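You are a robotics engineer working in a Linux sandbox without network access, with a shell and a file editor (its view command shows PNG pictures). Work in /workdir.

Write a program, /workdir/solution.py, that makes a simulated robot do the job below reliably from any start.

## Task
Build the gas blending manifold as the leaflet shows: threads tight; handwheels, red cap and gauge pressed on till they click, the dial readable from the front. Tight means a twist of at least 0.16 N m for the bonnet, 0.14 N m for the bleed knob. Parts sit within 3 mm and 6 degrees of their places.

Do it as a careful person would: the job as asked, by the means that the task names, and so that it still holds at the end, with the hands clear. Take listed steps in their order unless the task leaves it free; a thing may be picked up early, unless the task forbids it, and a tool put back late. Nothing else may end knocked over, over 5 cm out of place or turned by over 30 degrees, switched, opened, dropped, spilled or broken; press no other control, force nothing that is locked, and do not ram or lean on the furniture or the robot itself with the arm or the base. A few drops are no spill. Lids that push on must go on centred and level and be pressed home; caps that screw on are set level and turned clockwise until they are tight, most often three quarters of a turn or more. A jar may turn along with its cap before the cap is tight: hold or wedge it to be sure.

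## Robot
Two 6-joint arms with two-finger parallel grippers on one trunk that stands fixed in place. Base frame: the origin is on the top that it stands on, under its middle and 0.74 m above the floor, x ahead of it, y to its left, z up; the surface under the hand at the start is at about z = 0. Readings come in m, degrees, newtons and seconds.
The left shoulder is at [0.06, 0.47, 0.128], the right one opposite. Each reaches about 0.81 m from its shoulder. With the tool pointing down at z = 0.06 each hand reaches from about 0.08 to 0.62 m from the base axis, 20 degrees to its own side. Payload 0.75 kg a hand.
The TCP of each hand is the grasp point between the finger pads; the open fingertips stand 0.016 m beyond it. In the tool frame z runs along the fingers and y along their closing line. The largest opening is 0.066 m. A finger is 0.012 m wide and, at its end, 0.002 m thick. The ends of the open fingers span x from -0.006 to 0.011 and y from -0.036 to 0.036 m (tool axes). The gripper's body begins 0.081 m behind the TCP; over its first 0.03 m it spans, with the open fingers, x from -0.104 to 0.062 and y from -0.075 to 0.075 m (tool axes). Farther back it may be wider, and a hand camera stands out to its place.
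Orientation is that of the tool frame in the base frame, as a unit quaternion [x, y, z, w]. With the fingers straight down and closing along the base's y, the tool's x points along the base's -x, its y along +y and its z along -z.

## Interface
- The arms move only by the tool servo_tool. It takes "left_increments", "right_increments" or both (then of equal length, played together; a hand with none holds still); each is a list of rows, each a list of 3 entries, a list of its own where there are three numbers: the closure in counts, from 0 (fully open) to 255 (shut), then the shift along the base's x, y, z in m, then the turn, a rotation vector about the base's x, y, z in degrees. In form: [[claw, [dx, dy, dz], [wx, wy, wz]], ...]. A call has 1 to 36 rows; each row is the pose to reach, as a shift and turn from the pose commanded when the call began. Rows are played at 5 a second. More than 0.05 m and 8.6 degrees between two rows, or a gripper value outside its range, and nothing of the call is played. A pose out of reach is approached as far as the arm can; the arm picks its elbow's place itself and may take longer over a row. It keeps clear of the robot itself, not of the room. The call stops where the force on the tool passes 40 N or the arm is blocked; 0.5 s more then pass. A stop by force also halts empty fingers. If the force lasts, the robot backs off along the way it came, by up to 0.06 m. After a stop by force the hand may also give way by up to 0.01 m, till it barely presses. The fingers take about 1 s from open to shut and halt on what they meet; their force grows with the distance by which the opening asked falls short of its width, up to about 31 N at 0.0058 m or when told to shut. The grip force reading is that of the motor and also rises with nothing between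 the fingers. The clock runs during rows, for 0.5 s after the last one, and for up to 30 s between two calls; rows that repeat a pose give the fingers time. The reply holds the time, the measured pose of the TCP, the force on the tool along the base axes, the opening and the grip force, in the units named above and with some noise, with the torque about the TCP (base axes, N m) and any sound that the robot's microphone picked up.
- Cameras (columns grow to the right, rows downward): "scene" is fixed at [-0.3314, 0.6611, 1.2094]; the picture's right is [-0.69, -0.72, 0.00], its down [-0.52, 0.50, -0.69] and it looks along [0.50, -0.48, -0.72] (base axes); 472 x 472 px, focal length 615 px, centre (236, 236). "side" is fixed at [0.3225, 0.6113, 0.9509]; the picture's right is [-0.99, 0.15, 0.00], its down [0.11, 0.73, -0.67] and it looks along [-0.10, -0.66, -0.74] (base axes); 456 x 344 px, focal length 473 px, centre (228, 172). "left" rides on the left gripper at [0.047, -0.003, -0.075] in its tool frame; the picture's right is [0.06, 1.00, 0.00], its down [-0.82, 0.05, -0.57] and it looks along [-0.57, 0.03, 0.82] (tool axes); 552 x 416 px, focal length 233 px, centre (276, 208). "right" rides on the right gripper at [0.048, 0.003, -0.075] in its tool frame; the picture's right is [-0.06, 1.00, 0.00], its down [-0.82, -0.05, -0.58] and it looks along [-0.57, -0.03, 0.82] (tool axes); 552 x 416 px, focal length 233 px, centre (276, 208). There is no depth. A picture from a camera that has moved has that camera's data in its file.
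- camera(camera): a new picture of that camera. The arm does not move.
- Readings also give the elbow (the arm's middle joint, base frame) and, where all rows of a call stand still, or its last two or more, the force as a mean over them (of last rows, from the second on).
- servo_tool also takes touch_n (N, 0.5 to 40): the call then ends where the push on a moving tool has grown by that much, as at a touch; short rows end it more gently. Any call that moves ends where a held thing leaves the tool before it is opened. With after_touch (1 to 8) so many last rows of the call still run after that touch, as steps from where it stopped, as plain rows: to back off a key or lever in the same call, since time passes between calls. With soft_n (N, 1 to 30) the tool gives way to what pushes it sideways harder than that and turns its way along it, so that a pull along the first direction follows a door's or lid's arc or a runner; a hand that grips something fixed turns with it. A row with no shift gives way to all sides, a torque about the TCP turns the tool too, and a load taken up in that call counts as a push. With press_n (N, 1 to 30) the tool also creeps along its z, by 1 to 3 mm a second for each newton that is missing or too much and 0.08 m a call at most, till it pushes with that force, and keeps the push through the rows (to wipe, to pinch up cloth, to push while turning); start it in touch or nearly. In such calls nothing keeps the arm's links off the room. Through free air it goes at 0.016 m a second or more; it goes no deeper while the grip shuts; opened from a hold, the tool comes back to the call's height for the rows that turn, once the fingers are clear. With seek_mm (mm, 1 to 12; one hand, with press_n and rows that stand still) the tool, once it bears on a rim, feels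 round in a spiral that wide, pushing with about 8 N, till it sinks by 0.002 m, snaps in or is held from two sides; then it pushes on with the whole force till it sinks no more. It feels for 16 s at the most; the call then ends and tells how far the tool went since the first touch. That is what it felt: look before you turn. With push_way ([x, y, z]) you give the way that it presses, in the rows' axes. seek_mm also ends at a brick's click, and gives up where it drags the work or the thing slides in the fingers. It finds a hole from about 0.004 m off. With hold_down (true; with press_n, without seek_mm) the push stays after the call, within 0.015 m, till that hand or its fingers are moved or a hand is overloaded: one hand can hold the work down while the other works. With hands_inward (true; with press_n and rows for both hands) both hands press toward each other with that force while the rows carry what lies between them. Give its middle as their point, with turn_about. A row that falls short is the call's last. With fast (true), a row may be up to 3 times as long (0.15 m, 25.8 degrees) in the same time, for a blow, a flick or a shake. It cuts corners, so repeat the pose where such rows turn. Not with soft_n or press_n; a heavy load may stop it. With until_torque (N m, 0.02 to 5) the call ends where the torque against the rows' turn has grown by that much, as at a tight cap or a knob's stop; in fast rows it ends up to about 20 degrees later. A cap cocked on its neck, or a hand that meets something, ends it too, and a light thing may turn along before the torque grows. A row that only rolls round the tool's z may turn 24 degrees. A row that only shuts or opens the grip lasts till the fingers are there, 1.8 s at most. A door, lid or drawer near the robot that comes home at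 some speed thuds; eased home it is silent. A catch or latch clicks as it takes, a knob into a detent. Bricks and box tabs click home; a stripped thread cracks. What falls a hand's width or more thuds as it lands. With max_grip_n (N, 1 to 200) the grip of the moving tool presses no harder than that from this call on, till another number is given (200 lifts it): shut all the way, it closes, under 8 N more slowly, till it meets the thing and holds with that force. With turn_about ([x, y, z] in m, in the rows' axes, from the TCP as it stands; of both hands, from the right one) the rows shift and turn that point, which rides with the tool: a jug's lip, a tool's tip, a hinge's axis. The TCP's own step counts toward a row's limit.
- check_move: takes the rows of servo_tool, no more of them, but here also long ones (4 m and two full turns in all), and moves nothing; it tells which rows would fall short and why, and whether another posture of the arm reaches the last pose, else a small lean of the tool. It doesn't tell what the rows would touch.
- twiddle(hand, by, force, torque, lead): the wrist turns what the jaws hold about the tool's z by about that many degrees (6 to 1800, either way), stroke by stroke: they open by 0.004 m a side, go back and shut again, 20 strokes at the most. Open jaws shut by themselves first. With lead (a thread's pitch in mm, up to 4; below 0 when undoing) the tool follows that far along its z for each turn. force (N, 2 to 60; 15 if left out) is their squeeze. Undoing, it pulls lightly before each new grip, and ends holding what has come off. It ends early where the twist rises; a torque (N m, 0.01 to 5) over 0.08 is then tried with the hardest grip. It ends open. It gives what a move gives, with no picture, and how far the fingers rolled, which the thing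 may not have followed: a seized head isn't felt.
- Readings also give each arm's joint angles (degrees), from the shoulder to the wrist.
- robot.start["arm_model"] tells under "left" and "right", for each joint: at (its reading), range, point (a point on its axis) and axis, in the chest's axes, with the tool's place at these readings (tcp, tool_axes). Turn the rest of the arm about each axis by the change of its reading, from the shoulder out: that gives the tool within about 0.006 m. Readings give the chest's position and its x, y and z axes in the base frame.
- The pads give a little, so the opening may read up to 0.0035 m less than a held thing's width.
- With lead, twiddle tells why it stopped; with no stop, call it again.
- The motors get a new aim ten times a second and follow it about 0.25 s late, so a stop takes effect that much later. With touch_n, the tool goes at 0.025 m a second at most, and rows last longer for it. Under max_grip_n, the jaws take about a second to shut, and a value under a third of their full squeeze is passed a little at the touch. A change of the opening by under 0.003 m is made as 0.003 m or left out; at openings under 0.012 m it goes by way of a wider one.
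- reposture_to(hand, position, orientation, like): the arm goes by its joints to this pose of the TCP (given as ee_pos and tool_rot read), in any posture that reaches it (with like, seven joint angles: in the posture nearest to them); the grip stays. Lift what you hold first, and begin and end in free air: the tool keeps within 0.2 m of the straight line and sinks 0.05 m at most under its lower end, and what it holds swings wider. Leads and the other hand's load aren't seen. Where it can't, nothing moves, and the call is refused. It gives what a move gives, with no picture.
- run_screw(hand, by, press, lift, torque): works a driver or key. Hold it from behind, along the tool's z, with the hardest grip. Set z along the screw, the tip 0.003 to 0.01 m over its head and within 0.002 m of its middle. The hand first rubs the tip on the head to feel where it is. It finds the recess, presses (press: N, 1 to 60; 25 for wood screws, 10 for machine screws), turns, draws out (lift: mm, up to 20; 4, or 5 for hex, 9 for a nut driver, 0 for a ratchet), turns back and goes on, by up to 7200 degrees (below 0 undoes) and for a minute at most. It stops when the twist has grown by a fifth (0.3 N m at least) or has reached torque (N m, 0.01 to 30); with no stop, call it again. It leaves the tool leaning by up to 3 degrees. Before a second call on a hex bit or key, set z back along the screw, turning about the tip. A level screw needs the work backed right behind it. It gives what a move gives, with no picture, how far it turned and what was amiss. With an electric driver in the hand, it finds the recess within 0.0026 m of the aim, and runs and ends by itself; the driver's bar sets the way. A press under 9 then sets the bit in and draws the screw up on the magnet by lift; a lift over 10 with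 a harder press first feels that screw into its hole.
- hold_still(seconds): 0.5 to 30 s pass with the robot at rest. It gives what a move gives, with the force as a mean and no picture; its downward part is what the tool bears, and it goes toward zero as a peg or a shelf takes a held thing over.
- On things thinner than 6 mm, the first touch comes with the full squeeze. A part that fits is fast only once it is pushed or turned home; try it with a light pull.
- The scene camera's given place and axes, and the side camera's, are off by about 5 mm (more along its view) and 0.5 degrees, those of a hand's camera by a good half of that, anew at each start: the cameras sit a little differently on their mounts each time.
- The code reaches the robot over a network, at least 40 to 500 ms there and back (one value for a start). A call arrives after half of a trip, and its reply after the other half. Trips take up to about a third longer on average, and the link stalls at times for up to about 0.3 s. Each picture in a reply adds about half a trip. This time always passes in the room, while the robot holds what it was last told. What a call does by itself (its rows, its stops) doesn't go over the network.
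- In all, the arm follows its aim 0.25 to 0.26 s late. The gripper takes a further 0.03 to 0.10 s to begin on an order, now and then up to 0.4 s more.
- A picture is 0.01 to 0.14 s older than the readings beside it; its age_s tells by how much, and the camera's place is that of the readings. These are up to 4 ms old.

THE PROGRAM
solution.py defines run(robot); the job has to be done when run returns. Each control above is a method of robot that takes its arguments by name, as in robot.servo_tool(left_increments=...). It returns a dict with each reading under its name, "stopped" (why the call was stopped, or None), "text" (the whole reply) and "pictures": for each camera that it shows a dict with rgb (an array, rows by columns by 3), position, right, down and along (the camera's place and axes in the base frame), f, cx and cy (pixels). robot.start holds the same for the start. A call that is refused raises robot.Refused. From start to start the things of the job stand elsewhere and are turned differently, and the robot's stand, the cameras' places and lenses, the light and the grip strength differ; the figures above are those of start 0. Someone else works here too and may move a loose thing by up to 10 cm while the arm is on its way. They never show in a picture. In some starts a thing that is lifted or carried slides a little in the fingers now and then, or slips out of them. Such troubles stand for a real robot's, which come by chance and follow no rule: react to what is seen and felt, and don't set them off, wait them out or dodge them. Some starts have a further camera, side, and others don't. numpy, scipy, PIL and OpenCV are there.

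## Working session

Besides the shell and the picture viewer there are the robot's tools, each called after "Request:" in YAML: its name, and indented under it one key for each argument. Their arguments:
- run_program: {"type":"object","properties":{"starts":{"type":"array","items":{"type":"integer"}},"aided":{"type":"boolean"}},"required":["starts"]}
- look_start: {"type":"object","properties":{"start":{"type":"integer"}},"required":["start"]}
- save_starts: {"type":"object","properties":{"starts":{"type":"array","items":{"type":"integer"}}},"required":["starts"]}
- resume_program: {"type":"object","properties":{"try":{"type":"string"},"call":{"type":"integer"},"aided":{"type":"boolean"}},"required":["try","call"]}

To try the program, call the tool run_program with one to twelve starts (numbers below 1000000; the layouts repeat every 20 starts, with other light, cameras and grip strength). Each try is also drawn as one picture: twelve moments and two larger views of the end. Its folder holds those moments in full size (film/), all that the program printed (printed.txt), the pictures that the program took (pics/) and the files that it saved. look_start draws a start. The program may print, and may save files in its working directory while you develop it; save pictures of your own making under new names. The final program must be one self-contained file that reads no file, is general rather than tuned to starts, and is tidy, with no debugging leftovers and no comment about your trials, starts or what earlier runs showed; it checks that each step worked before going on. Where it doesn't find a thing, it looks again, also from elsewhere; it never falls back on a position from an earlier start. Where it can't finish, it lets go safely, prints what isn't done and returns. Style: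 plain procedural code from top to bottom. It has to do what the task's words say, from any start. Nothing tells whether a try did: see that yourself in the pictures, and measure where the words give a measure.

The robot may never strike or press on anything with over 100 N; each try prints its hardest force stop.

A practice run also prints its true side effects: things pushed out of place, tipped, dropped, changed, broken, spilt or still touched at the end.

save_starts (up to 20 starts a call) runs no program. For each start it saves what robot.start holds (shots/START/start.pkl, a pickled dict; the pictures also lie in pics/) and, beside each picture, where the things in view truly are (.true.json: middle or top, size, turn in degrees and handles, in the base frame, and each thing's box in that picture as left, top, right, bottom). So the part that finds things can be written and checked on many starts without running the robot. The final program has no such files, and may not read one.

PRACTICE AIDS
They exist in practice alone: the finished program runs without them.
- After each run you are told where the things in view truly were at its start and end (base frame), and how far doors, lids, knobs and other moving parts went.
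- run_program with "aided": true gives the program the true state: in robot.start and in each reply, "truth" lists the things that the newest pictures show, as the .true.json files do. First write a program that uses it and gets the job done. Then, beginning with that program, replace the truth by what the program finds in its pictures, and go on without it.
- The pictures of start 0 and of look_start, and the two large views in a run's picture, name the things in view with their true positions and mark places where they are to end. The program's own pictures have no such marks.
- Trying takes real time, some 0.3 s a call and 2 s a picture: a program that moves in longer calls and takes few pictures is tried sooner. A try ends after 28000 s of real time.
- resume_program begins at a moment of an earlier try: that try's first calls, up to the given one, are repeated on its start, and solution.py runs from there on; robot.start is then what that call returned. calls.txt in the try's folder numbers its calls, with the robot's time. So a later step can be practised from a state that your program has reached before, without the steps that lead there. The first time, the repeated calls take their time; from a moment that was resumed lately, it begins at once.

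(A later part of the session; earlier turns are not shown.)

```bash
cd /workdir && ls && wc -l src/*.py && cat build.sh && cat src/a_head.py src/b_vis.py
```

```text
__pycache__
blockfit.pkl
blockfit2.pkl
blockfit3.pkl
build.sh
dev.py
devlib.py
items.pkl
kin.py
lib.py
matfit.pkl
matfit2.pkl
models.py
montage.py
pics
plot.py
runs
sfm.pkl
sfm.py
shots
showlog.py
solution.py
src
start0
t1.py
t10.py
t11.py
t12.py
t13.py
t14.py
t15.py
t16.py
t17.py
t18.py
t19.py
t2.py
t20.py
t21.py
t22.py
t23.py
t24.py
t25.py
t26.py
t27.py
t28.py
t29.py
t3.py
t4.py
t5.py
t6.py
t7.py
t8.py
t9.py
v
x1.py
x10.py
x2.py
x3.py
x4.py
x5.py
x6.py
x7.py
x8.py
x9.py
xlib.py
   61 src/a_head.py
  199 src/b_vis.py
  106 src/c_models.py
  122 src/d_arm.py
  110 src/e_look.py
   48 src/f_survey.py
  229 src/g_hand.py
   55 src/z_dev.py
  930 total
#!/bin/bash
# usage: build.sh experiment.py
cd /workdir; cat src/[a-y]_*.py src/z_dev.py "$@" > solution.py; python -m py_compile solution.py
from types import SimpleNamespace

import cv2
import numpy as np
from scipy.optimize import least_squares
from scipy.spatial.transform import Rotation


class Trouble(Exception):
    """A step did not work."""


# ---------------------------------------------------------------- poses

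def turn(axis, degrees):
    """The 4 x 4 pose that turns about the x (0), y (1) or z (2) axis."""
    pose = np.eye(4)
    i, j = (axis + 1) % 3, (axis + 2) % 3
    pose[i, i] = pose[j, j] = np.cos(np.radians(degrees))
    pose[j, i] = np.sin(np.radians(degrees))
    pose[i, j] = -pose[j, i]
    return pose


def shift(x, y, z):
    pose = np.eye(4)
    pose[:3, 3] = x, y, z
    return pose


def nudge(step):
    """The pose for a shift (mm) and a rotation vector (degrees)."""
    pose = shift(*step[:3])
    pose[:3, :3] = Rotation.from_rotvec(step[3:], degrees=True).as_matrix()
    return pose


def gap(a, b):
    """The shift and the rotation vector that lead from pose a to pose b."""
    spin = Rotation.from_matrix(b[:3, :3] @ a[:3, :3].T).as_rotvec(degrees=True)
    return np.r_[b[:3, 3] - a[:3, 3], spin]


def inv(pose):
    return np.linalg.inv(pose)


def carry(pose, points):
    return np.asarray(points, float) @ pose[:3, :3].T + pose[:3, 3]


def unit(v):
    return v / (np.linalg.norm(v, axis=-1, keepdims=True) + 1e-12)


def heading(pose):
    return np.degrees(np.arctan2(pose[1, 0], pose[0, 0]))


def wrap(degrees):
    return (degrees + 180) % 360 - 180


# ---------------------------------------------------------------- shapes and outline fitting

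def loft(rings, tint=None, group=None, weight=1.0, spacing=2.0):
    """A convex solid through counter-clockwise rings; a single ring is a flat marking.

    Its edges are sampled, each sample with the two faces that meet there. The tint is the
    mix of red, green and blue that is higher inside the outline than outside; a tint of
    zeros takes any change of colour, and None makes a solid that only hides others.
    """
    rings = np.array(rings, float)
    ahead = np.roll(rings, -1, axis=1)
    up = unit(np.cross(rings[0] - rings[0].mean(0), ahead[0] - rings[0].mean(0)).sum(0))
    n = rings.shape[1]
    sides = unit(np.cross(ahead[1:] - rings[:-1], rings[1:] - ahead[:-1]))
    faces = np.concatenate([np.tile(-up, (1, n, 1)), sides, np.tile(up, (1, n, 1))])
    start = np.concatenate([rings, rings[:-1]]).reshape(-1, 3)
    end = np.concatenate([ahead, rings[1:]]).reshape(-1, 3)
    one = np.concatenate([faces[:-1], sides]).reshape(-1, 3)
    other = np.concatenate([faces[1:], np.roll(sides, 1, axis=1)]).reshape(-1, 3)
    length = np.linalg.norm(end - start, axis=1)
    count = np.ceil(length / spacing - 0.013).astype(int).clip(1)
    edge = np.repeat(np.arange(len(start)), count)
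    along = (np.arange(len(edge)) - np.repeat(np.cumsum(count) - count, count) + 0.5) / count[edge]
    normals = np.vstack([sides.reshape(-1, 3), -up, up])
    corners = rings.reshape(-1, 3)
    middle = corners.mean(0)
    return dict(points=start[edge] + along[:, None] * (end - start)[edge],
                tangents=unit(end - start)[edge], one=one[edge], other=other[edge],
                weights=weight * (length / count)[edge] / spacing, normals=normals,
                offsets=(corners @ normals.T).max(0), middle=middle, flat=len(rings) == 1,
                radius=np.linalg.norm(corners - middle, axis=1).max(), tint=tint, group=group)


def circle(x, y, z, radius, n=32):
    a = np.arange(n) * 2 * np.pi / n
    return np.c_[x + radius * np.cos(a), y + radius * np.sin(a), np.full(n, z)]


def rectangle(x0, x1, y0, y1, z):
    return [(x0, y0, z), (x1, y0, z), (x1, y1, z), (x0, y1, z)]


def moved(solids, pose, **changes):
    """The solids put at a pose."""
    spin, out = pose[:3, :3].T, []
    for s in solids:
        s = dict(s, points=carry(pose, s["points"]), middle=carry(pose, s["middle"]), **changes)
        for key in ("tangents", "one", "other", "normals"):
            s[key] = s[key] @ spin
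        s["offsets"] = s["offsets"] + s["normals"] @ pose[:3, 3]
        out.append(s)
    return out


def pixels(view, points):
    """Where points, given in the camera's axes, lie in the picture."""
    return points[..., :2] / np.maximum(points[..., 2:], 1e-3) * view["f"] + view["centre"]


def entry_depth(solid, points, margin):
    """How far towards each point (as a share of the way) the line of sight enters the solid."""
    depth = np.full(len(points), np.inf)
    miss = np.linalg.norm(np.cross(unit(points), solid["middle"]), axis=1)
    near = miss < solid["radius"] + 2 * margin
    slope = points[near] @ solid["normals"].T
    cross = (solid["offsets"] + margin) / np.where(np.abs(slope) < 1e-9, 1e-9, slope)
    enter = np.where(slope < 0, cross, 0).max(1)
    leave = np.where(slope < 0, np.inf, cross).min(1)
    depth[near] = np.where(enter < leave, enter, np.inf)
    return depth


def outline(view, solids, pose, screens=(), whole=False):
    """The visible outline samples of solids that stand at a pose in the camera's axes."""
    solids = moved(solids, pose)
    height, width = view["rgb"].shape[:2]
    found = []
    for number, s in enumerate(solids):
        if s["tint"] is None:
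            continue
        p = s["points"]
        back, front = (p * s["one"]).sum(1) > 0, (p * s["other"]).sum(1) < 0
        keep = back & front if s["flat"] else back == front
        at = pixels(view, p)
        keep &= (p[:, 2] > 15) & (whole | (at > 3).all(1) & (at < [width - 4, height - 4]).all(1))
        index = np.flatnonzero(keep)
        across = np.cross(p[index], s["tangents"][index])
        across *= -np.sign(across @ s["middle"])[:, None]
        seen = np.linalg.norm(across, axis=1) / np.linalg.norm(p[index], axis=1)
        found.append(np.c_[p[index], unit(across[:, :2]), np.tile(s["tint"], (len(index), 1)),
                           s["weights"][index] * seen, np.full(len(index), number), index])
    found = np.vstack(found)
    points, owner = found[:, :3], found[:, 9].astype(int)
    outside = points + 0.003 * points[:, 2:] * np.c_[found[:, 3:5], np.zeros(len(found))]
    keep = np.ones(len(found), bool)
    for number, s in enumerate(solids):
        if not s["flat"]:
            kin = np.array([s["group"] is not None and t["group"] == s["group"] for t in solids])
            depth = entry_depth(s, outside, 0.0)
            keep &= (owner == number) | (depth > np.where(kin[owner], 1e3, 0.975))
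    for s in screens:
        keep &= entry_depth(s, points, s.get("margin", 1.0)) > 1.0
    found = found[keep]
    return dict(points=found[:, :3], normals=found[:, 3:5], tints=found[:, 5:8],
                weights=found[:, 8], owner=owner[keep], index=found[:, 10].astype(int))


def edge_profiles(view, line, reach):
    """The strength of the expected edge along each sample's normal, every half pixel."""
    steps = np.arange(-reach - 1, reach + 1.25, 0.5)
    at = pixels(view, line["points"])[:, None] + steps[None, :, None] * line["normals"][:, None]
    colours = cv2.remap(view["smooth"], at.astype(np.float32), None, cv2.INTER_CUBIC,
                        borderMode=cv2.BORDER_REPLICATE)
    change = colours[:, :-4] + colours[:, 1:-3] - colours[:, 3:-1] - colours[:, 4:]
    strength = np.where(line["tints"].any(1)[:, None], (change * line["tints"][:, None]).sum(2),
                        np.linalg.norm(change, axis=2) / 2.5)
    level = 12 + cv2.blur(colours.mean(2), (13, 1))[:, 2:-2]
    peak = np.zeros_like(strength)
    a, b, c = strength[:, :-2], strength[:, 1:-1], strength[:, 2:]
    top = (b > a) & (b >= c) & (b > 0)
    peak[:, 1:-1] = np.where(top, b, 0) / level[:, 1:-1]
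    place = np.tile(steps[2:-2], (len(at), 1))
    place[:, 1:-1] += np.where(top, 0.25 * (a - c) / np.minimum(a - 2 * b + c, -1e-6), 0)
    return place, peak


def outline_slopes(view, line, pivot):
    """How each sample moves along its normal when the solids shift or turn about the pivot."""
    p, n = line["points"], line["normals"]
    pull = np.c_[n, -(n * p[:, :2]).sum(1) / p[:, 2]] * (view["f"] / p[:, 2:])
    return np.c_[pull, np.radians(np.cross(p - pivot, pull))]


def fit_outline(view, solids, pose, spread, reaches, screens=(), pivot=(0, 0, 0)):
    """Moves solids from a guessed pose (in the camera's axes) till their outline lies on edges.

    The spread says how far off the guess may be along and about the solids' own axes, about
    the pivot. The result holds the pose, the share of the outline that was found and its length.
    """
    guess = pose @ shift(*pivot)
    axes = np.kron(np.eye(2), guess[:3, :3])
    prior = axes @ np.diag(1 / np.square(spread, dtype=float)) @ axes.T
    for reach in reaches:
        line = outline(view, solids, pose, screens)
        if len(line["points"]) < 6:
            return dict(pose=pose, share=0.0, length=0.0, line=line, hit=line["weights"] * 0,
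                        covariance=np.linalg.inv(prior))
        place, contrast = edge_profiles(view, line, reach)
        strength = contrast ** 2 / (contrast ** 2 + 0.17 ** 2)
        centre = carry(pose, pivot)
        slopes = outline_slopes(view, line, centre)
        off = gap(guess, pose @ shift(*pivot))
        step, rows = np.zeros(6), np.arange(len(place))
        for width in np.geomspace(reach / 1.5, max(0.6, reach / 8), 8):
            score = strength / (1 + ((place - (slopes @ step)[:, None]) / width) ** 2) ** 2
            best = score.argmax(1)
            hit, target = score[rows, best], place[rows, best]
            weights = hit * line["weights"] / max(width, 1.0) ** 2
            normal = slopes.T @ (slopes * weights[:, None]) + prior
            step = np.linalg.solve(normal, slopes.T @ (weights * target) - prior @ off)
        pose = shift(*centre) @ nudge(step) @ shift(*-centre) @ pose
    length = line["weights"].sum()
    near = 1 / (1 + ((place - (slopes @ step)[:, None]) / 0.8) ** 4)
    hit = (near * contrast ** 2 / (contrast ** 2 + 0.08 ** 2)).max(1)
    return dict(pose=pose, share=hit @ line["weights"] / length, length=length, line=line, hit=hit,
                covariance=np.linalg.inv(normal))


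def make_view(picture):
    axes = np.eye(4)
    axes[:3, :3] = Rotation.from_matrix(np.c_[picture["right"], picture["down"], picture["along"]]).as_matrix()
    axes[:3, 3] = 1000 * np.asarray(picture["position"])
    rgb = np.asarray(picture["rgb"])
    return dict(rgb=rgb, smooth=cv2.GaussianBlur(rgb.astype(np.float32), (0, 0), 0.7), read=axes,
                f=picture["f"], centre=np.array([picture["cx"], picture["cy"]]) - 0.5)


def outline_scores(view, line, moves, blur):
    """The share of an outline that lies near edges after each of many moves (in the camera's axes)."""
    if blur not in view:
        soft = cv2.GaussianBlur(view["smooth"], (0, 0), blur)
        slopes = np.stack(np.gradient(soft, axis=(1, 0)), axis=2)
        view[blur] = slopes * (2.5 * np.hypot(blur, 1) / (12 + soft.mean(2)))[..., None, None]
    height, width = view["rgb"].shape[:2]
    ends = line["points"] + 0.002 * line["points"][:, 2:] * np.c_[line["normals"], 0 * line["weights"]]
    scores = []
    for some in np.array_split(moves, len(moves) * len(ends) // 200000 + 1):
        at, out = (pixels(view, p @ some[:, :3, :3].transpose(0, 2, 1) + some[:, None, :3, 3])
                   for p in (line["points"], ends))
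        column, row = np.rint(at).astype(int).transpose(2, 0, 1)
        inside = (column >= 0) & (column < width) & (row >= 0) & (row < height)
        slope = view[blur][row.clip(0, height - 1), column.clip(0, width - 1)]
        change = np.einsum("mpdc,mpd->mpc", slope, unit(at - out))
        strength = np.where(line["tints"].any(1), (change * line["tints"]).sum(2),
                            np.linalg.norm(change, axis=2) / 2.5)
        scores.append((inside * strength / (np.abs(strength) + 0.2)) @ line["weights"])
    return np.concatenate(scores) / line["weights"].sum()
```

```bash
cd /workdir && cat src/c_models.py src/d_arm.py
```

```text
# ---------------------------------------------------------------- the shapes of the kit and the fingers

DARK, LIGHT, ANY = (-1 / 3,) * 3, (1 / 3,) * 3, (0, 0, 0)
COOL, BLUE, BRASS = (-0.8, 0, 1), (-1, -0.3, 1.3), (0.5, 0.5, -1)
GREEN, ORANGE, RED = (-1, 1, 0), (1, 0, -1), (1, -0.7, -0.3)

BODY_TOP, BOSS_TOP, NIPPLE_TOP, MAT_TOP = 47.0, 58.7, 65.0, 8.0
VALVES = {"air": 48.0, "oxygen": -15.0, "helium": -78.0}
WHEELS = {"air": "black wheel", "oxygen": "green wheel", "helium": "orange wheel"}
BLEED, OUTLET, GAUGE = 102.0, 143.0, -139.0


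def lathe(profile, tint, weight=1.0, group=None, y=0.0):
    """A round solid or marking from (radius, height) pairs."""
    return loft([circle(0, y, z, r) for r, z in profile], tint, group, weight, spacing=1.0)


def box(x, y, low, high, tint):
    return loft([rectangle(-x, x, -y, y, low), rectangle(-x, x, -y, y, high)], tint, weight=0.5)


def label(valve, tint):
    return loft([rectangle(-42.9, -26.9, VALVES[valve] - 26, VALVES[valve] + 26, 11)], tint, spacing=1.5)


def block_shape():
    """The bare block: x points to its back and y from the gauge to the outlet."""
    body = box(20.9, 160.7, 10.9, BODY_TOP, BLUE)
    body["weights"] *= (body["points"][:, 2] > BODY_TOP - 0.1) & (body["points"][:, 0] > -20.8)
    solids = [box(47.7, 167.3, 6.6, 10.9, COOL), body,
              label("air", DARK), label("oxygen", GREEN), label("helium", ORANGE)]
    for y, r in [(y, 9.9) for y in VALVES.values()] + [(BLEED, 4.9)]:
        solids.append(lathe([(r, BODY_TOP), (r, BOSS_TOP - 1), (r - 1, BOSS_TOP)], BRASS, y=y))
    for y in OUTLET, GAUGE:
        solids += [lathe([(8.5, BODY_TOP), (8.5, 52)], ANY, 0.2, y, y),
                   lathe([(4.6, 52), (4.6, NIPPLE_TOP - 1), (3.6, NIPPLE_TOP)], ANY, 0.2, y, y),
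                   lathe([(1.8, NIPPLE_TOP + 0.05)], DARK, y=y)]
    return solids


def mat_shape(half_width, pockets):
    """An empty mat with the nests that hold its smallest parts."""
    solids = [loft([rectangle(-114.9, 114.9, -half_width, half_width, MAT_TOP - 0.8)], COOL, weight=0.7)]
    for kind, x, y, _ in pockets:
        if kind in NESTS:
            radius, height = NESTS[kind]
            solids += moved([lathe([(radius, 0), (radius, height)], ANY, 0.4)], shift(x, y, MAT_TOP))
    return solids


def wheel_shape(tint, hub):
    return [lathe([(16.7, 0), (20, 5), (20, 16.6), (16.7, 20)], tint, 0.3), lathe([(8.95, 20.05)], hub)]


SHAPES = {
    "seat": [lathe([(4.8, 0), (5.8, 1.35), (5.8, 18.35), (5.3, 18.85)], ANY), lathe([(3.1, 18)], DARK),
             lathe([(5.5, 18.7)], LIGHT, 0.6)],
    "stem": [lathe([(7, 4.75), (7, 7.8)], ANY, 0.6, 0), lathe([(4.35, 7.8), (4.35, 32), (3.6, 32.7)], ANY, 0.6, 0),
             lathe([(3.45, 32.75)], ANY), lathe([(7, 7.7)], ANY, 0.6)],
    "packing": [lathe([(7.35, 0.2), (7.75, 0.6), (7.75, 4.3), (7.35, 4.7)], ANY), lathe([(5, 4.5)], ANY)],
    "bonnet": [lathe([(13.3, 0.3), (13.5, 8), (13.5, 29.8), (12.3, 32.8), (9.4, 34)], ANY, 0.5),
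               lathe([(5.3, 34.6)], ANY)],
    "black wheel": wheel_shape(DARK, ANY),
    "green wheel": wheel_shape(GREEN, (1, -1, 0)),
    "orange wheel": wheel_shape(ORANGE, (-1, 0, 1)),
    "knob": [lathe([(7.9, -0.3), (7.9, 9.5)], ANY, 1, 0), lathe([(12.05, 9.5), (12.05, 21.4)], ANY, 1, 0),
             lathe([(11.75, 21.7)], ANY)],
    "cap": [lathe([(8.65, 0), (8.65, 4.1)], RED, 1, 0), lathe([(8.1, 4.1), (7.4, 17.6), (6.65, 18.6)], RED, 1, 0)],
    "gauge": [lathe([(8, 0), (8, 25.2)], ANY, 0.3, 0), lathe([(24.7, 25.2), (24.7, 44.65)], DARK, 1, 0),
              lathe([(21.45, 43.8)], LIGHT)],
}

# Each mat: its half width, and its pockets as (kind of part, x, y, height of the part's foot).
MATS = {
    "valve mat": (84.8, [(kind, x, y, MAT_TOP + lift) for y in (-55, 0, 55)
                         for kind, x, lift in (("seat", -72, 0), ("stem", -14, 0), ("packing", 46, 9.2))]
                  + [("knob", 92, 35, MAT_TOP), ("cap", 92, -35, MAT_TOP)]),
    "manifold mat": (94.9, [("bonnet", -72, y, MAT_TOP) for y in (62, 0, -62)]
                     + [("orange wheel", -8, 62, MAT_TOP), ("black wheel", -8, 0, MAT_TOP),
                        ("green wheel", -8, -62, MAT_TOP), ("gauge", 66, 0, MAT_TOP)]),
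}

NESTS = {"seat": (10.5, 3.4), "stem": (7.0, 5.0), "packing": (6.2, 9.2)}

FINGER_TIP = np.array([(-1.3, 0, 16), (8.7, 0, 16), (8.7, 1, 16), (-1.3, 1, 16)])
FINGER_ROOT = np.array([(-23.7, 6.2, -45), (20.7, 6.2, -45), (20.7, 29, -45), (-23.7, 29, -45)])


def finger_pair(rings, opening, **options):
    rings = np.array(rings) + [0, opening / 2, 0]
    return [loft((rings * [1, side, 1])[:, ::side], **options) for side in (1, -1)]


def finger_shape(opening):
    """The ends of the fingers in the tool's axes."""
    solids = finger_pair([FINGER_TIP + 0.55 * (FINGER_ROOT - FINGER_TIP), FINGER_TIP], opening,
                         tint=DARK, group="fingers", spacing=0.8)
    return [dict(s, weights=s["weights"] * (s["points"][:, 2] > -16)) for s in solids]


def hand_screens(opening):
    """All of the hand that hides things from its camera, in the tool's axes."""
    return (finger_pair([FINGER_TIP + 1.3 * (FINGER_ROOT - FINGER_TIP), FINGER_TIP], opening, spacing=100)
            + finger_pair([rectangle(-26, 30, 5, 60, z) for z in (-70, -46)], opening, spacing=100))


# ---------------------------------------------------------------- the arm

SHOULDER = np.array([60.0, -470.0, 128.2])
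LINKS = [(2, (0, 0, 0)), (1, (60, 0, 300)), (1, (0, 0, 300)), (2, (0, 0, 0)), (1, (0, 0, 200)), (2, (0, 0, 0))]
PLAY = np.array([0.14, 0.6, 0.4, 0.04, 0.12, 0.2])
SAG = np.array([0.0, -0.2, 0.0, 0.0, -0.85, 0.0])
LENS = shift(47.6, 2.9, -75.2) @ turn(2, 93.45) @ turn(0, -35.12)


def forward(joints, with_slopes=False):
    """The right tool's pose at these joint angles, and how it changes with each of them."""
    pose, points, axes = shift(*SHOULDER), [], []
    for angle, (axis, link) in zip(joints, LINKS):
        points.append(pose[:3, 3])
        axes.append(pose[:3, axis])
        pose = pose @ turn(axis, angle) @ shift(*link)
    if not with_slopes:
        return pose
    return pose, np.c_[np.radians(np.cross(axes, pose[:3, 3] - points)), axes].T


def backward(pose, joints):
    """The joint angles for a pose that lie nearest to the given ones."""
    for _ in range(40):
        now, slopes = forward(joints, True)
        step = np.linalg.solve(slopes.T @ slopes + 1e-5 * np.eye(6), slopes.T @ gap(now, pose))
        joints = joints + step.clip(-15, 15)
        if np.abs(step).max() < 1e-4:
            return joints
    raise Trouble("a pose is out of reach")


def upright(x, y, z, yaw, lean=0.0):
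    """A tool pose that points down, or leans its tip towards the yaw's direction."""
    return shift(x, y, z) @ turn(2, yaw) @ turn(1, 180 - lean)


def tool_pose(rig):
    return forward(rig.joints + rig.offsets)


def take_reading(rig, reply):
    pose = shift(*1000 * np.array(reply["right_ee_pos"]))
    pose[:3, :3] = Rotation.from_quat(reply["right_tool_rot"]).as_matrix()
    rig.joints = backward(pose, np.delete(reply["right_joint angles"], 2))
    rig.opening = 1000 * reply["right_grip_width"]
    rig.reply = reply
    return reply


def play_rows(rig, aims, claws=None, **options):
    """Commands a series of joint angles, as steps from the command that stands."""
    start, rows = forward(rig.joints + rig.slack + SAG), []
    for aim, claw in zip(aims, claws or [rig.claw] * len(aims)):
        step = gap(start, forward(aim + SAG))
        rows.append([int(claw), (step[:3] / 1000).tolist(), step[3:].tolist()])
    return take_reading(rig, rig.robot.servo_tool(right_increments=rows, **options))


def route(rig, goals, stride, swing):
    """Joint readings along straight lines through the goals."""
    pose, joints, path = tool_pose(rig), rig.joints + rig.offsets, [rig.joints]
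    for goal in goals:
        way = gap(pose, goal)
        count = int(max(np.linalg.norm(way[:3]) / stride, np.linalg.norm(way[3:]) / swing)) + 1
        for share in np.arange(1, count + 1) / count:
            between = shift(*pose[:3, 3]) @ nudge(share * way) @ shift(*-pose[:3, 3]) @ pose
            joints = backward(between, joints)
            path.append(joints - rig.offsets)
        pose = goal


def lead(path):
    """Commands for a path that run ahead of each joint by its friction."""
    return path[1:] + PLAY * np.clip(np.diff(path, axis=0) / 0.01, -1, 1)


def move(rig, *goals, stride=30.0, relax=True, trust=1.0, **options):
    """Moves through the goals; relaxed, it leaves the joints unstrained, so that they do not creep.

    The share of the miss that trust gives is put down to the arm, and the next move makes up for it.
    """
    path = route(rig, goals, stride, 18.0 if "fast" in options else 6.5)
    aims = list(lead(path))
    aims += [aims[-1], aims[-1], path[-1]] * relax
    for first in range(0, len(aims), 36):
        some = aims[first:first + 36]
        reply = play_rows(rig, some, **options)
        rig.slack = some[-1] - rig.joints
        if reply["stopped"]:
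            rig.slack = -SAG
            if "until_torque" in options and "torque" in reply["stopped"]:
                return reply
            raise Trouble("the arm was stopped: " + reply["stopped"])
    rig.slack -= trust * (path[-1] - rig.joints)
    return reply


def set_claw(rig, opening, **options):
    """Eases the joints, then opens or shuts the fingers."""
    aim, before = rig.joints, rig.claw
    rig.claw = round(255 * (1 - min(opening, 66) / 66))
    reply = play_rows(rig, [aim] * 4, [before, before, rig.claw, rig.claw], **options)
    rig.slack = aim - rig.joints
    return reply


def lift(rig, height, **options):
    return move(rig, shift(0, 0, height) @ tool_pose(rig), **options)


def descend(rig, point, target, step=2.5):
    """Brings a point of the tool down to a target in short steps, each of which corrects the drift."""
    for _ in range(int((carry(tool_pose(rig), point) - target)[2] / step) + 3):
        way = target - carry(tool_pose(rig), point)
        if way[2] > -0.7:
            break
        way[2] = max(way[2], -step)
        move(rig, shift(*way) @ tool_pose(rig), relax=False, trust=0.5)
```

```bash
cd /workdir && cat src/e_look.py src/f_survey.py
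```

```text
# ---------------------------------------------------------------- looking

def look(rig):
    """A new picture of the hand's camera, with the camera's place as calibrated."""
    view = make_view(rig.robot.camera(camera="right")["pictures"]["right"])
    rig.joints = backward(view["read"] @ inv(LENS), rig.joints)
    view["joints"] = rig.joints
    view["camera"] = tool_pose(rig) @ rig.lens
    view["screens"] = moved(hand_screens(rig.opening), inv(rig.lens))
    return view


def best_fit(view, solids, guesses, *settings, **options):
    fits = [fit_outline(view, solids, guess, *settings, **options) for guess in guesses]
    return max(fits, key=lambda fit: fit["share"] * min(fit["length"], 150))


def calibrate_lens(rig, view):
    """Finds where the camera sits on the hand from the outline of the fingers."""
    solids, guess, steps = finger_shape(rig.opening), inv(LENS), np.arange(-9, 9.1, 1.5)
    moves = np.array([shift(x, y, z) for x in steps for y in steps for z in steps[::2]])
    scores = outline_scores(view, outline(view, solids, guess), moves, 2.0)
    fit = best_fit(view, solids, moves[np.argsort(-scores)[:3]] @ guess, (5, 5, 5, 0.3, 0.3, 0.3), (5, 3, 2))
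    if fit["share"] > 0.7:
        rig.lens = inv(fit["pose"])
        view["camera"] = tool_pose(rig) @ rig.lens
        view["screens"] = moved(hand_screens(rig.opening), fit["pose"])
    return fit["share"] > 0.7


def candidates(view, solids, middle, span, step, yaws, count):
    """The likeliest distinct poses, in the camera's axes, of a thing that stands round a pose."""
    seen = inv(view["camera"]) @ middle
    line = outline(view, solids, seen, whole=True)
    thin = np.flatnonzero(line["weights"] > 0)
    line = {key: values[thin[::len(thin) // 120 + 1]] for key, values in line.items()}
    steps = np.arange(-span, span + 0.1, step)
    places = np.array([(x, y, yaw) for x in steps for y in steps for yaw in yaws])
    poses = np.array([turn(2, yaw) for yaw in yaws] * len(steps) ** 2)
    poses[:, :2, 3] = places[:, :2]
    poses = seen @ poses
    blur = round(0.6 * step * view["f"] / np.linalg.norm(seen[:3, 3]), 1)
    scores, found = outline_scores(view, line, poses @ inv(seen), blur), []
    for _ in range(count):
        best = scores.argmax()
        found.append(poses[best])
        scores[np.abs(places - places[best]).max(1) < 2.5 * step] = -1
    return found


def thing_shape(rig, name):
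    """A mat or the block with the parts that are known to be on it."""
    solids = list(rig.bare[name])
    for part in rig.parts:
        if part.holder == name:
            solids += moved(SHAPES[part.kind], part.pose, group=id(part))
    return solids


def level(pose):
    return shift(pose[0, 3], pose[1, 3], 0) @ turn(2, heading(pose))


def calibrate_arm(rig):
    """Finds the errors of the joint readings, and the things' places, that agree with all sightings."""
    names = sorted({name for name, _, _ in rig.sightings})

    def places(values):
        return {name: shift(x, y, 0) @ turn(2, yaw) for name, (x, y, yaw) in zip(names, values[6:].reshape(-1, 3))}

    def misfit(values):
        poses = places(values)
        errors = [gap(forward(joints + values[:6]), poses[name] @ tool) / [1, 1, 1, 0.3, 0.3, 0.3]
                  for name, joints, tool in rig.sightings]
        return np.r_[np.ravel(errors), values[:6] / [1.5, 0.5, 0.5, 4, 2.5, 2.5]]

    guess = [(*rig.places[name][:2, 3], heading(rig.places[name])) for name in names]
    values = least_squares(misfit, np.r_[rig.offsets, np.ravel(guess)], loss="soft_l1", f_scale=2).x
    rig.offsets = values[:6]
    rig.places.update(places(values))


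def discover(rig, view, name, near, span):
    """Searches a picture for the block or a mat, and calibrates the arm on it."""
    solids = thing_shape(rig, name)
    marks = solids[2:8] if name == "block" else solids
    guesses = [inv(view["camera"]) @ near]
    if span:
        guesses = candidates(view, marks, near, span, 6.0, np.arange(-32, 33, 4), 5)
    fit = best_fit(view, solids, guesses, (15, 15, 15, 3, 3, 4), (10, 6, 4, 3), view["screens"])
    pose = view["camera"] @ fit["pose"]
    if fit["share"] < 0.55 or fit["length"] < 100 or pose[2, 2] < 0.985:
        return False
    rig.places[name] = level(pose)
    rig.sightings.append((name, view["joints"], inv(fit["pose"]) @ inv(rig.lens)))
    calibrate_arm(rig)
    return True


def locate(rig, view, name, focus, screens=()):
    """The pose of the block or a mat as this picture shows it round a point of it, or None."""
    guess = inv(view["camera"]) @ rig.places[name]
    for spread, reaches in ((2, 2, 1.5, 0.4, 0.4, 0.6), (6, 3, 2)), ((8, 8, 3, 0.6, 0.6, 3), (24, 12, 6, 3, 2)):
        fit = fit_outline(view, thing_shape(rig, name), guess, spread, reaches,
                          view["screens"] + list(screens), focus)
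        if fit["share"] > 0.5 and fit["length"] > 60:
            return view["camera"] @ fit["pose"]
    return None


# ---------------------------------------------------------------- getting ready

def new_rig(robot):
    """All that the program knows about the arm and the things."""
    rig = SimpleNamespace(robot=robot, offsets=np.zeros(6), slack=np.zeros(6), lens=LENS, claw=0,
                          places={}, sightings=[], parts=[], bare={"block": block_shape()})
    for name, (half_width, pockets) in MATS.items():
        rig.bare[name] = mat_shape(half_width, pockets)
        rig.parts += [SimpleNamespace(kind=kind, holder=name, pose=shift(x, y, z)) for kind, x, y, z in pockets]
    take_reading(rig, robot.start)
    return rig


def park_left_arm(rig):
    """Takes the left hand out of the right arm's way."""
    way = np.array([0.35, 0.47, 0.3]) - rig.reply["left_ee_pos"]
    if way[1] > 0.1:
        count = int(np.linalg.norm(way) / 0.04) + 1
        rig.robot.servo_tool(left_increments=[[0, (way * (i + 1) / count).tolist(), [0, 0, 0]] for i in range(count)])


def survey(rig):
    """Finds the block and the mats, and calibrates the camera and the arm on the way."""
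    park_left_arm(rig)
    lens_known = False
    spots = [(320, -250), (280, -150), (280, -350), (350, -200), (250, -250)]
    for x, y in spots:
        move(rig, upright(x, y, 250, 0))
        view = look(rig)
        lens_known = lens_known or calibrate_lens(rig, view)
        if lens_known and discover(rig, view, "block", shift(x, y, 0), 130):
            break
    else:
        raise Trouble("the block was not found")
    block = rig.places["block"]
    for y, yaw, lean in (60, 0, 20), (-60, 0, 0), (0, 50, 10):
        move(rig, block @ upright(10, y, 150, yaw, lean))
        discover(rig, look(rig), "block", rig.places["block"], 0)
    for name, side, yaw, lean in ("valve mat", 1, 50, 15), ("manifold mat", -1, 0, 0):
        for x, y in (0, 280), (0, 220), (-60, 280), (60, 280), (0, 340):
            middle = shift(block[0, 3] + x, block[1, 3] + side * y, 0)
            move(rig, middle @ upright(0, 0, 200, yaw, lean))
            if discover(rig, look(rig), name, middle, 90):
                break
        else:
            raise Trouble(f"the {name} was not found")
```

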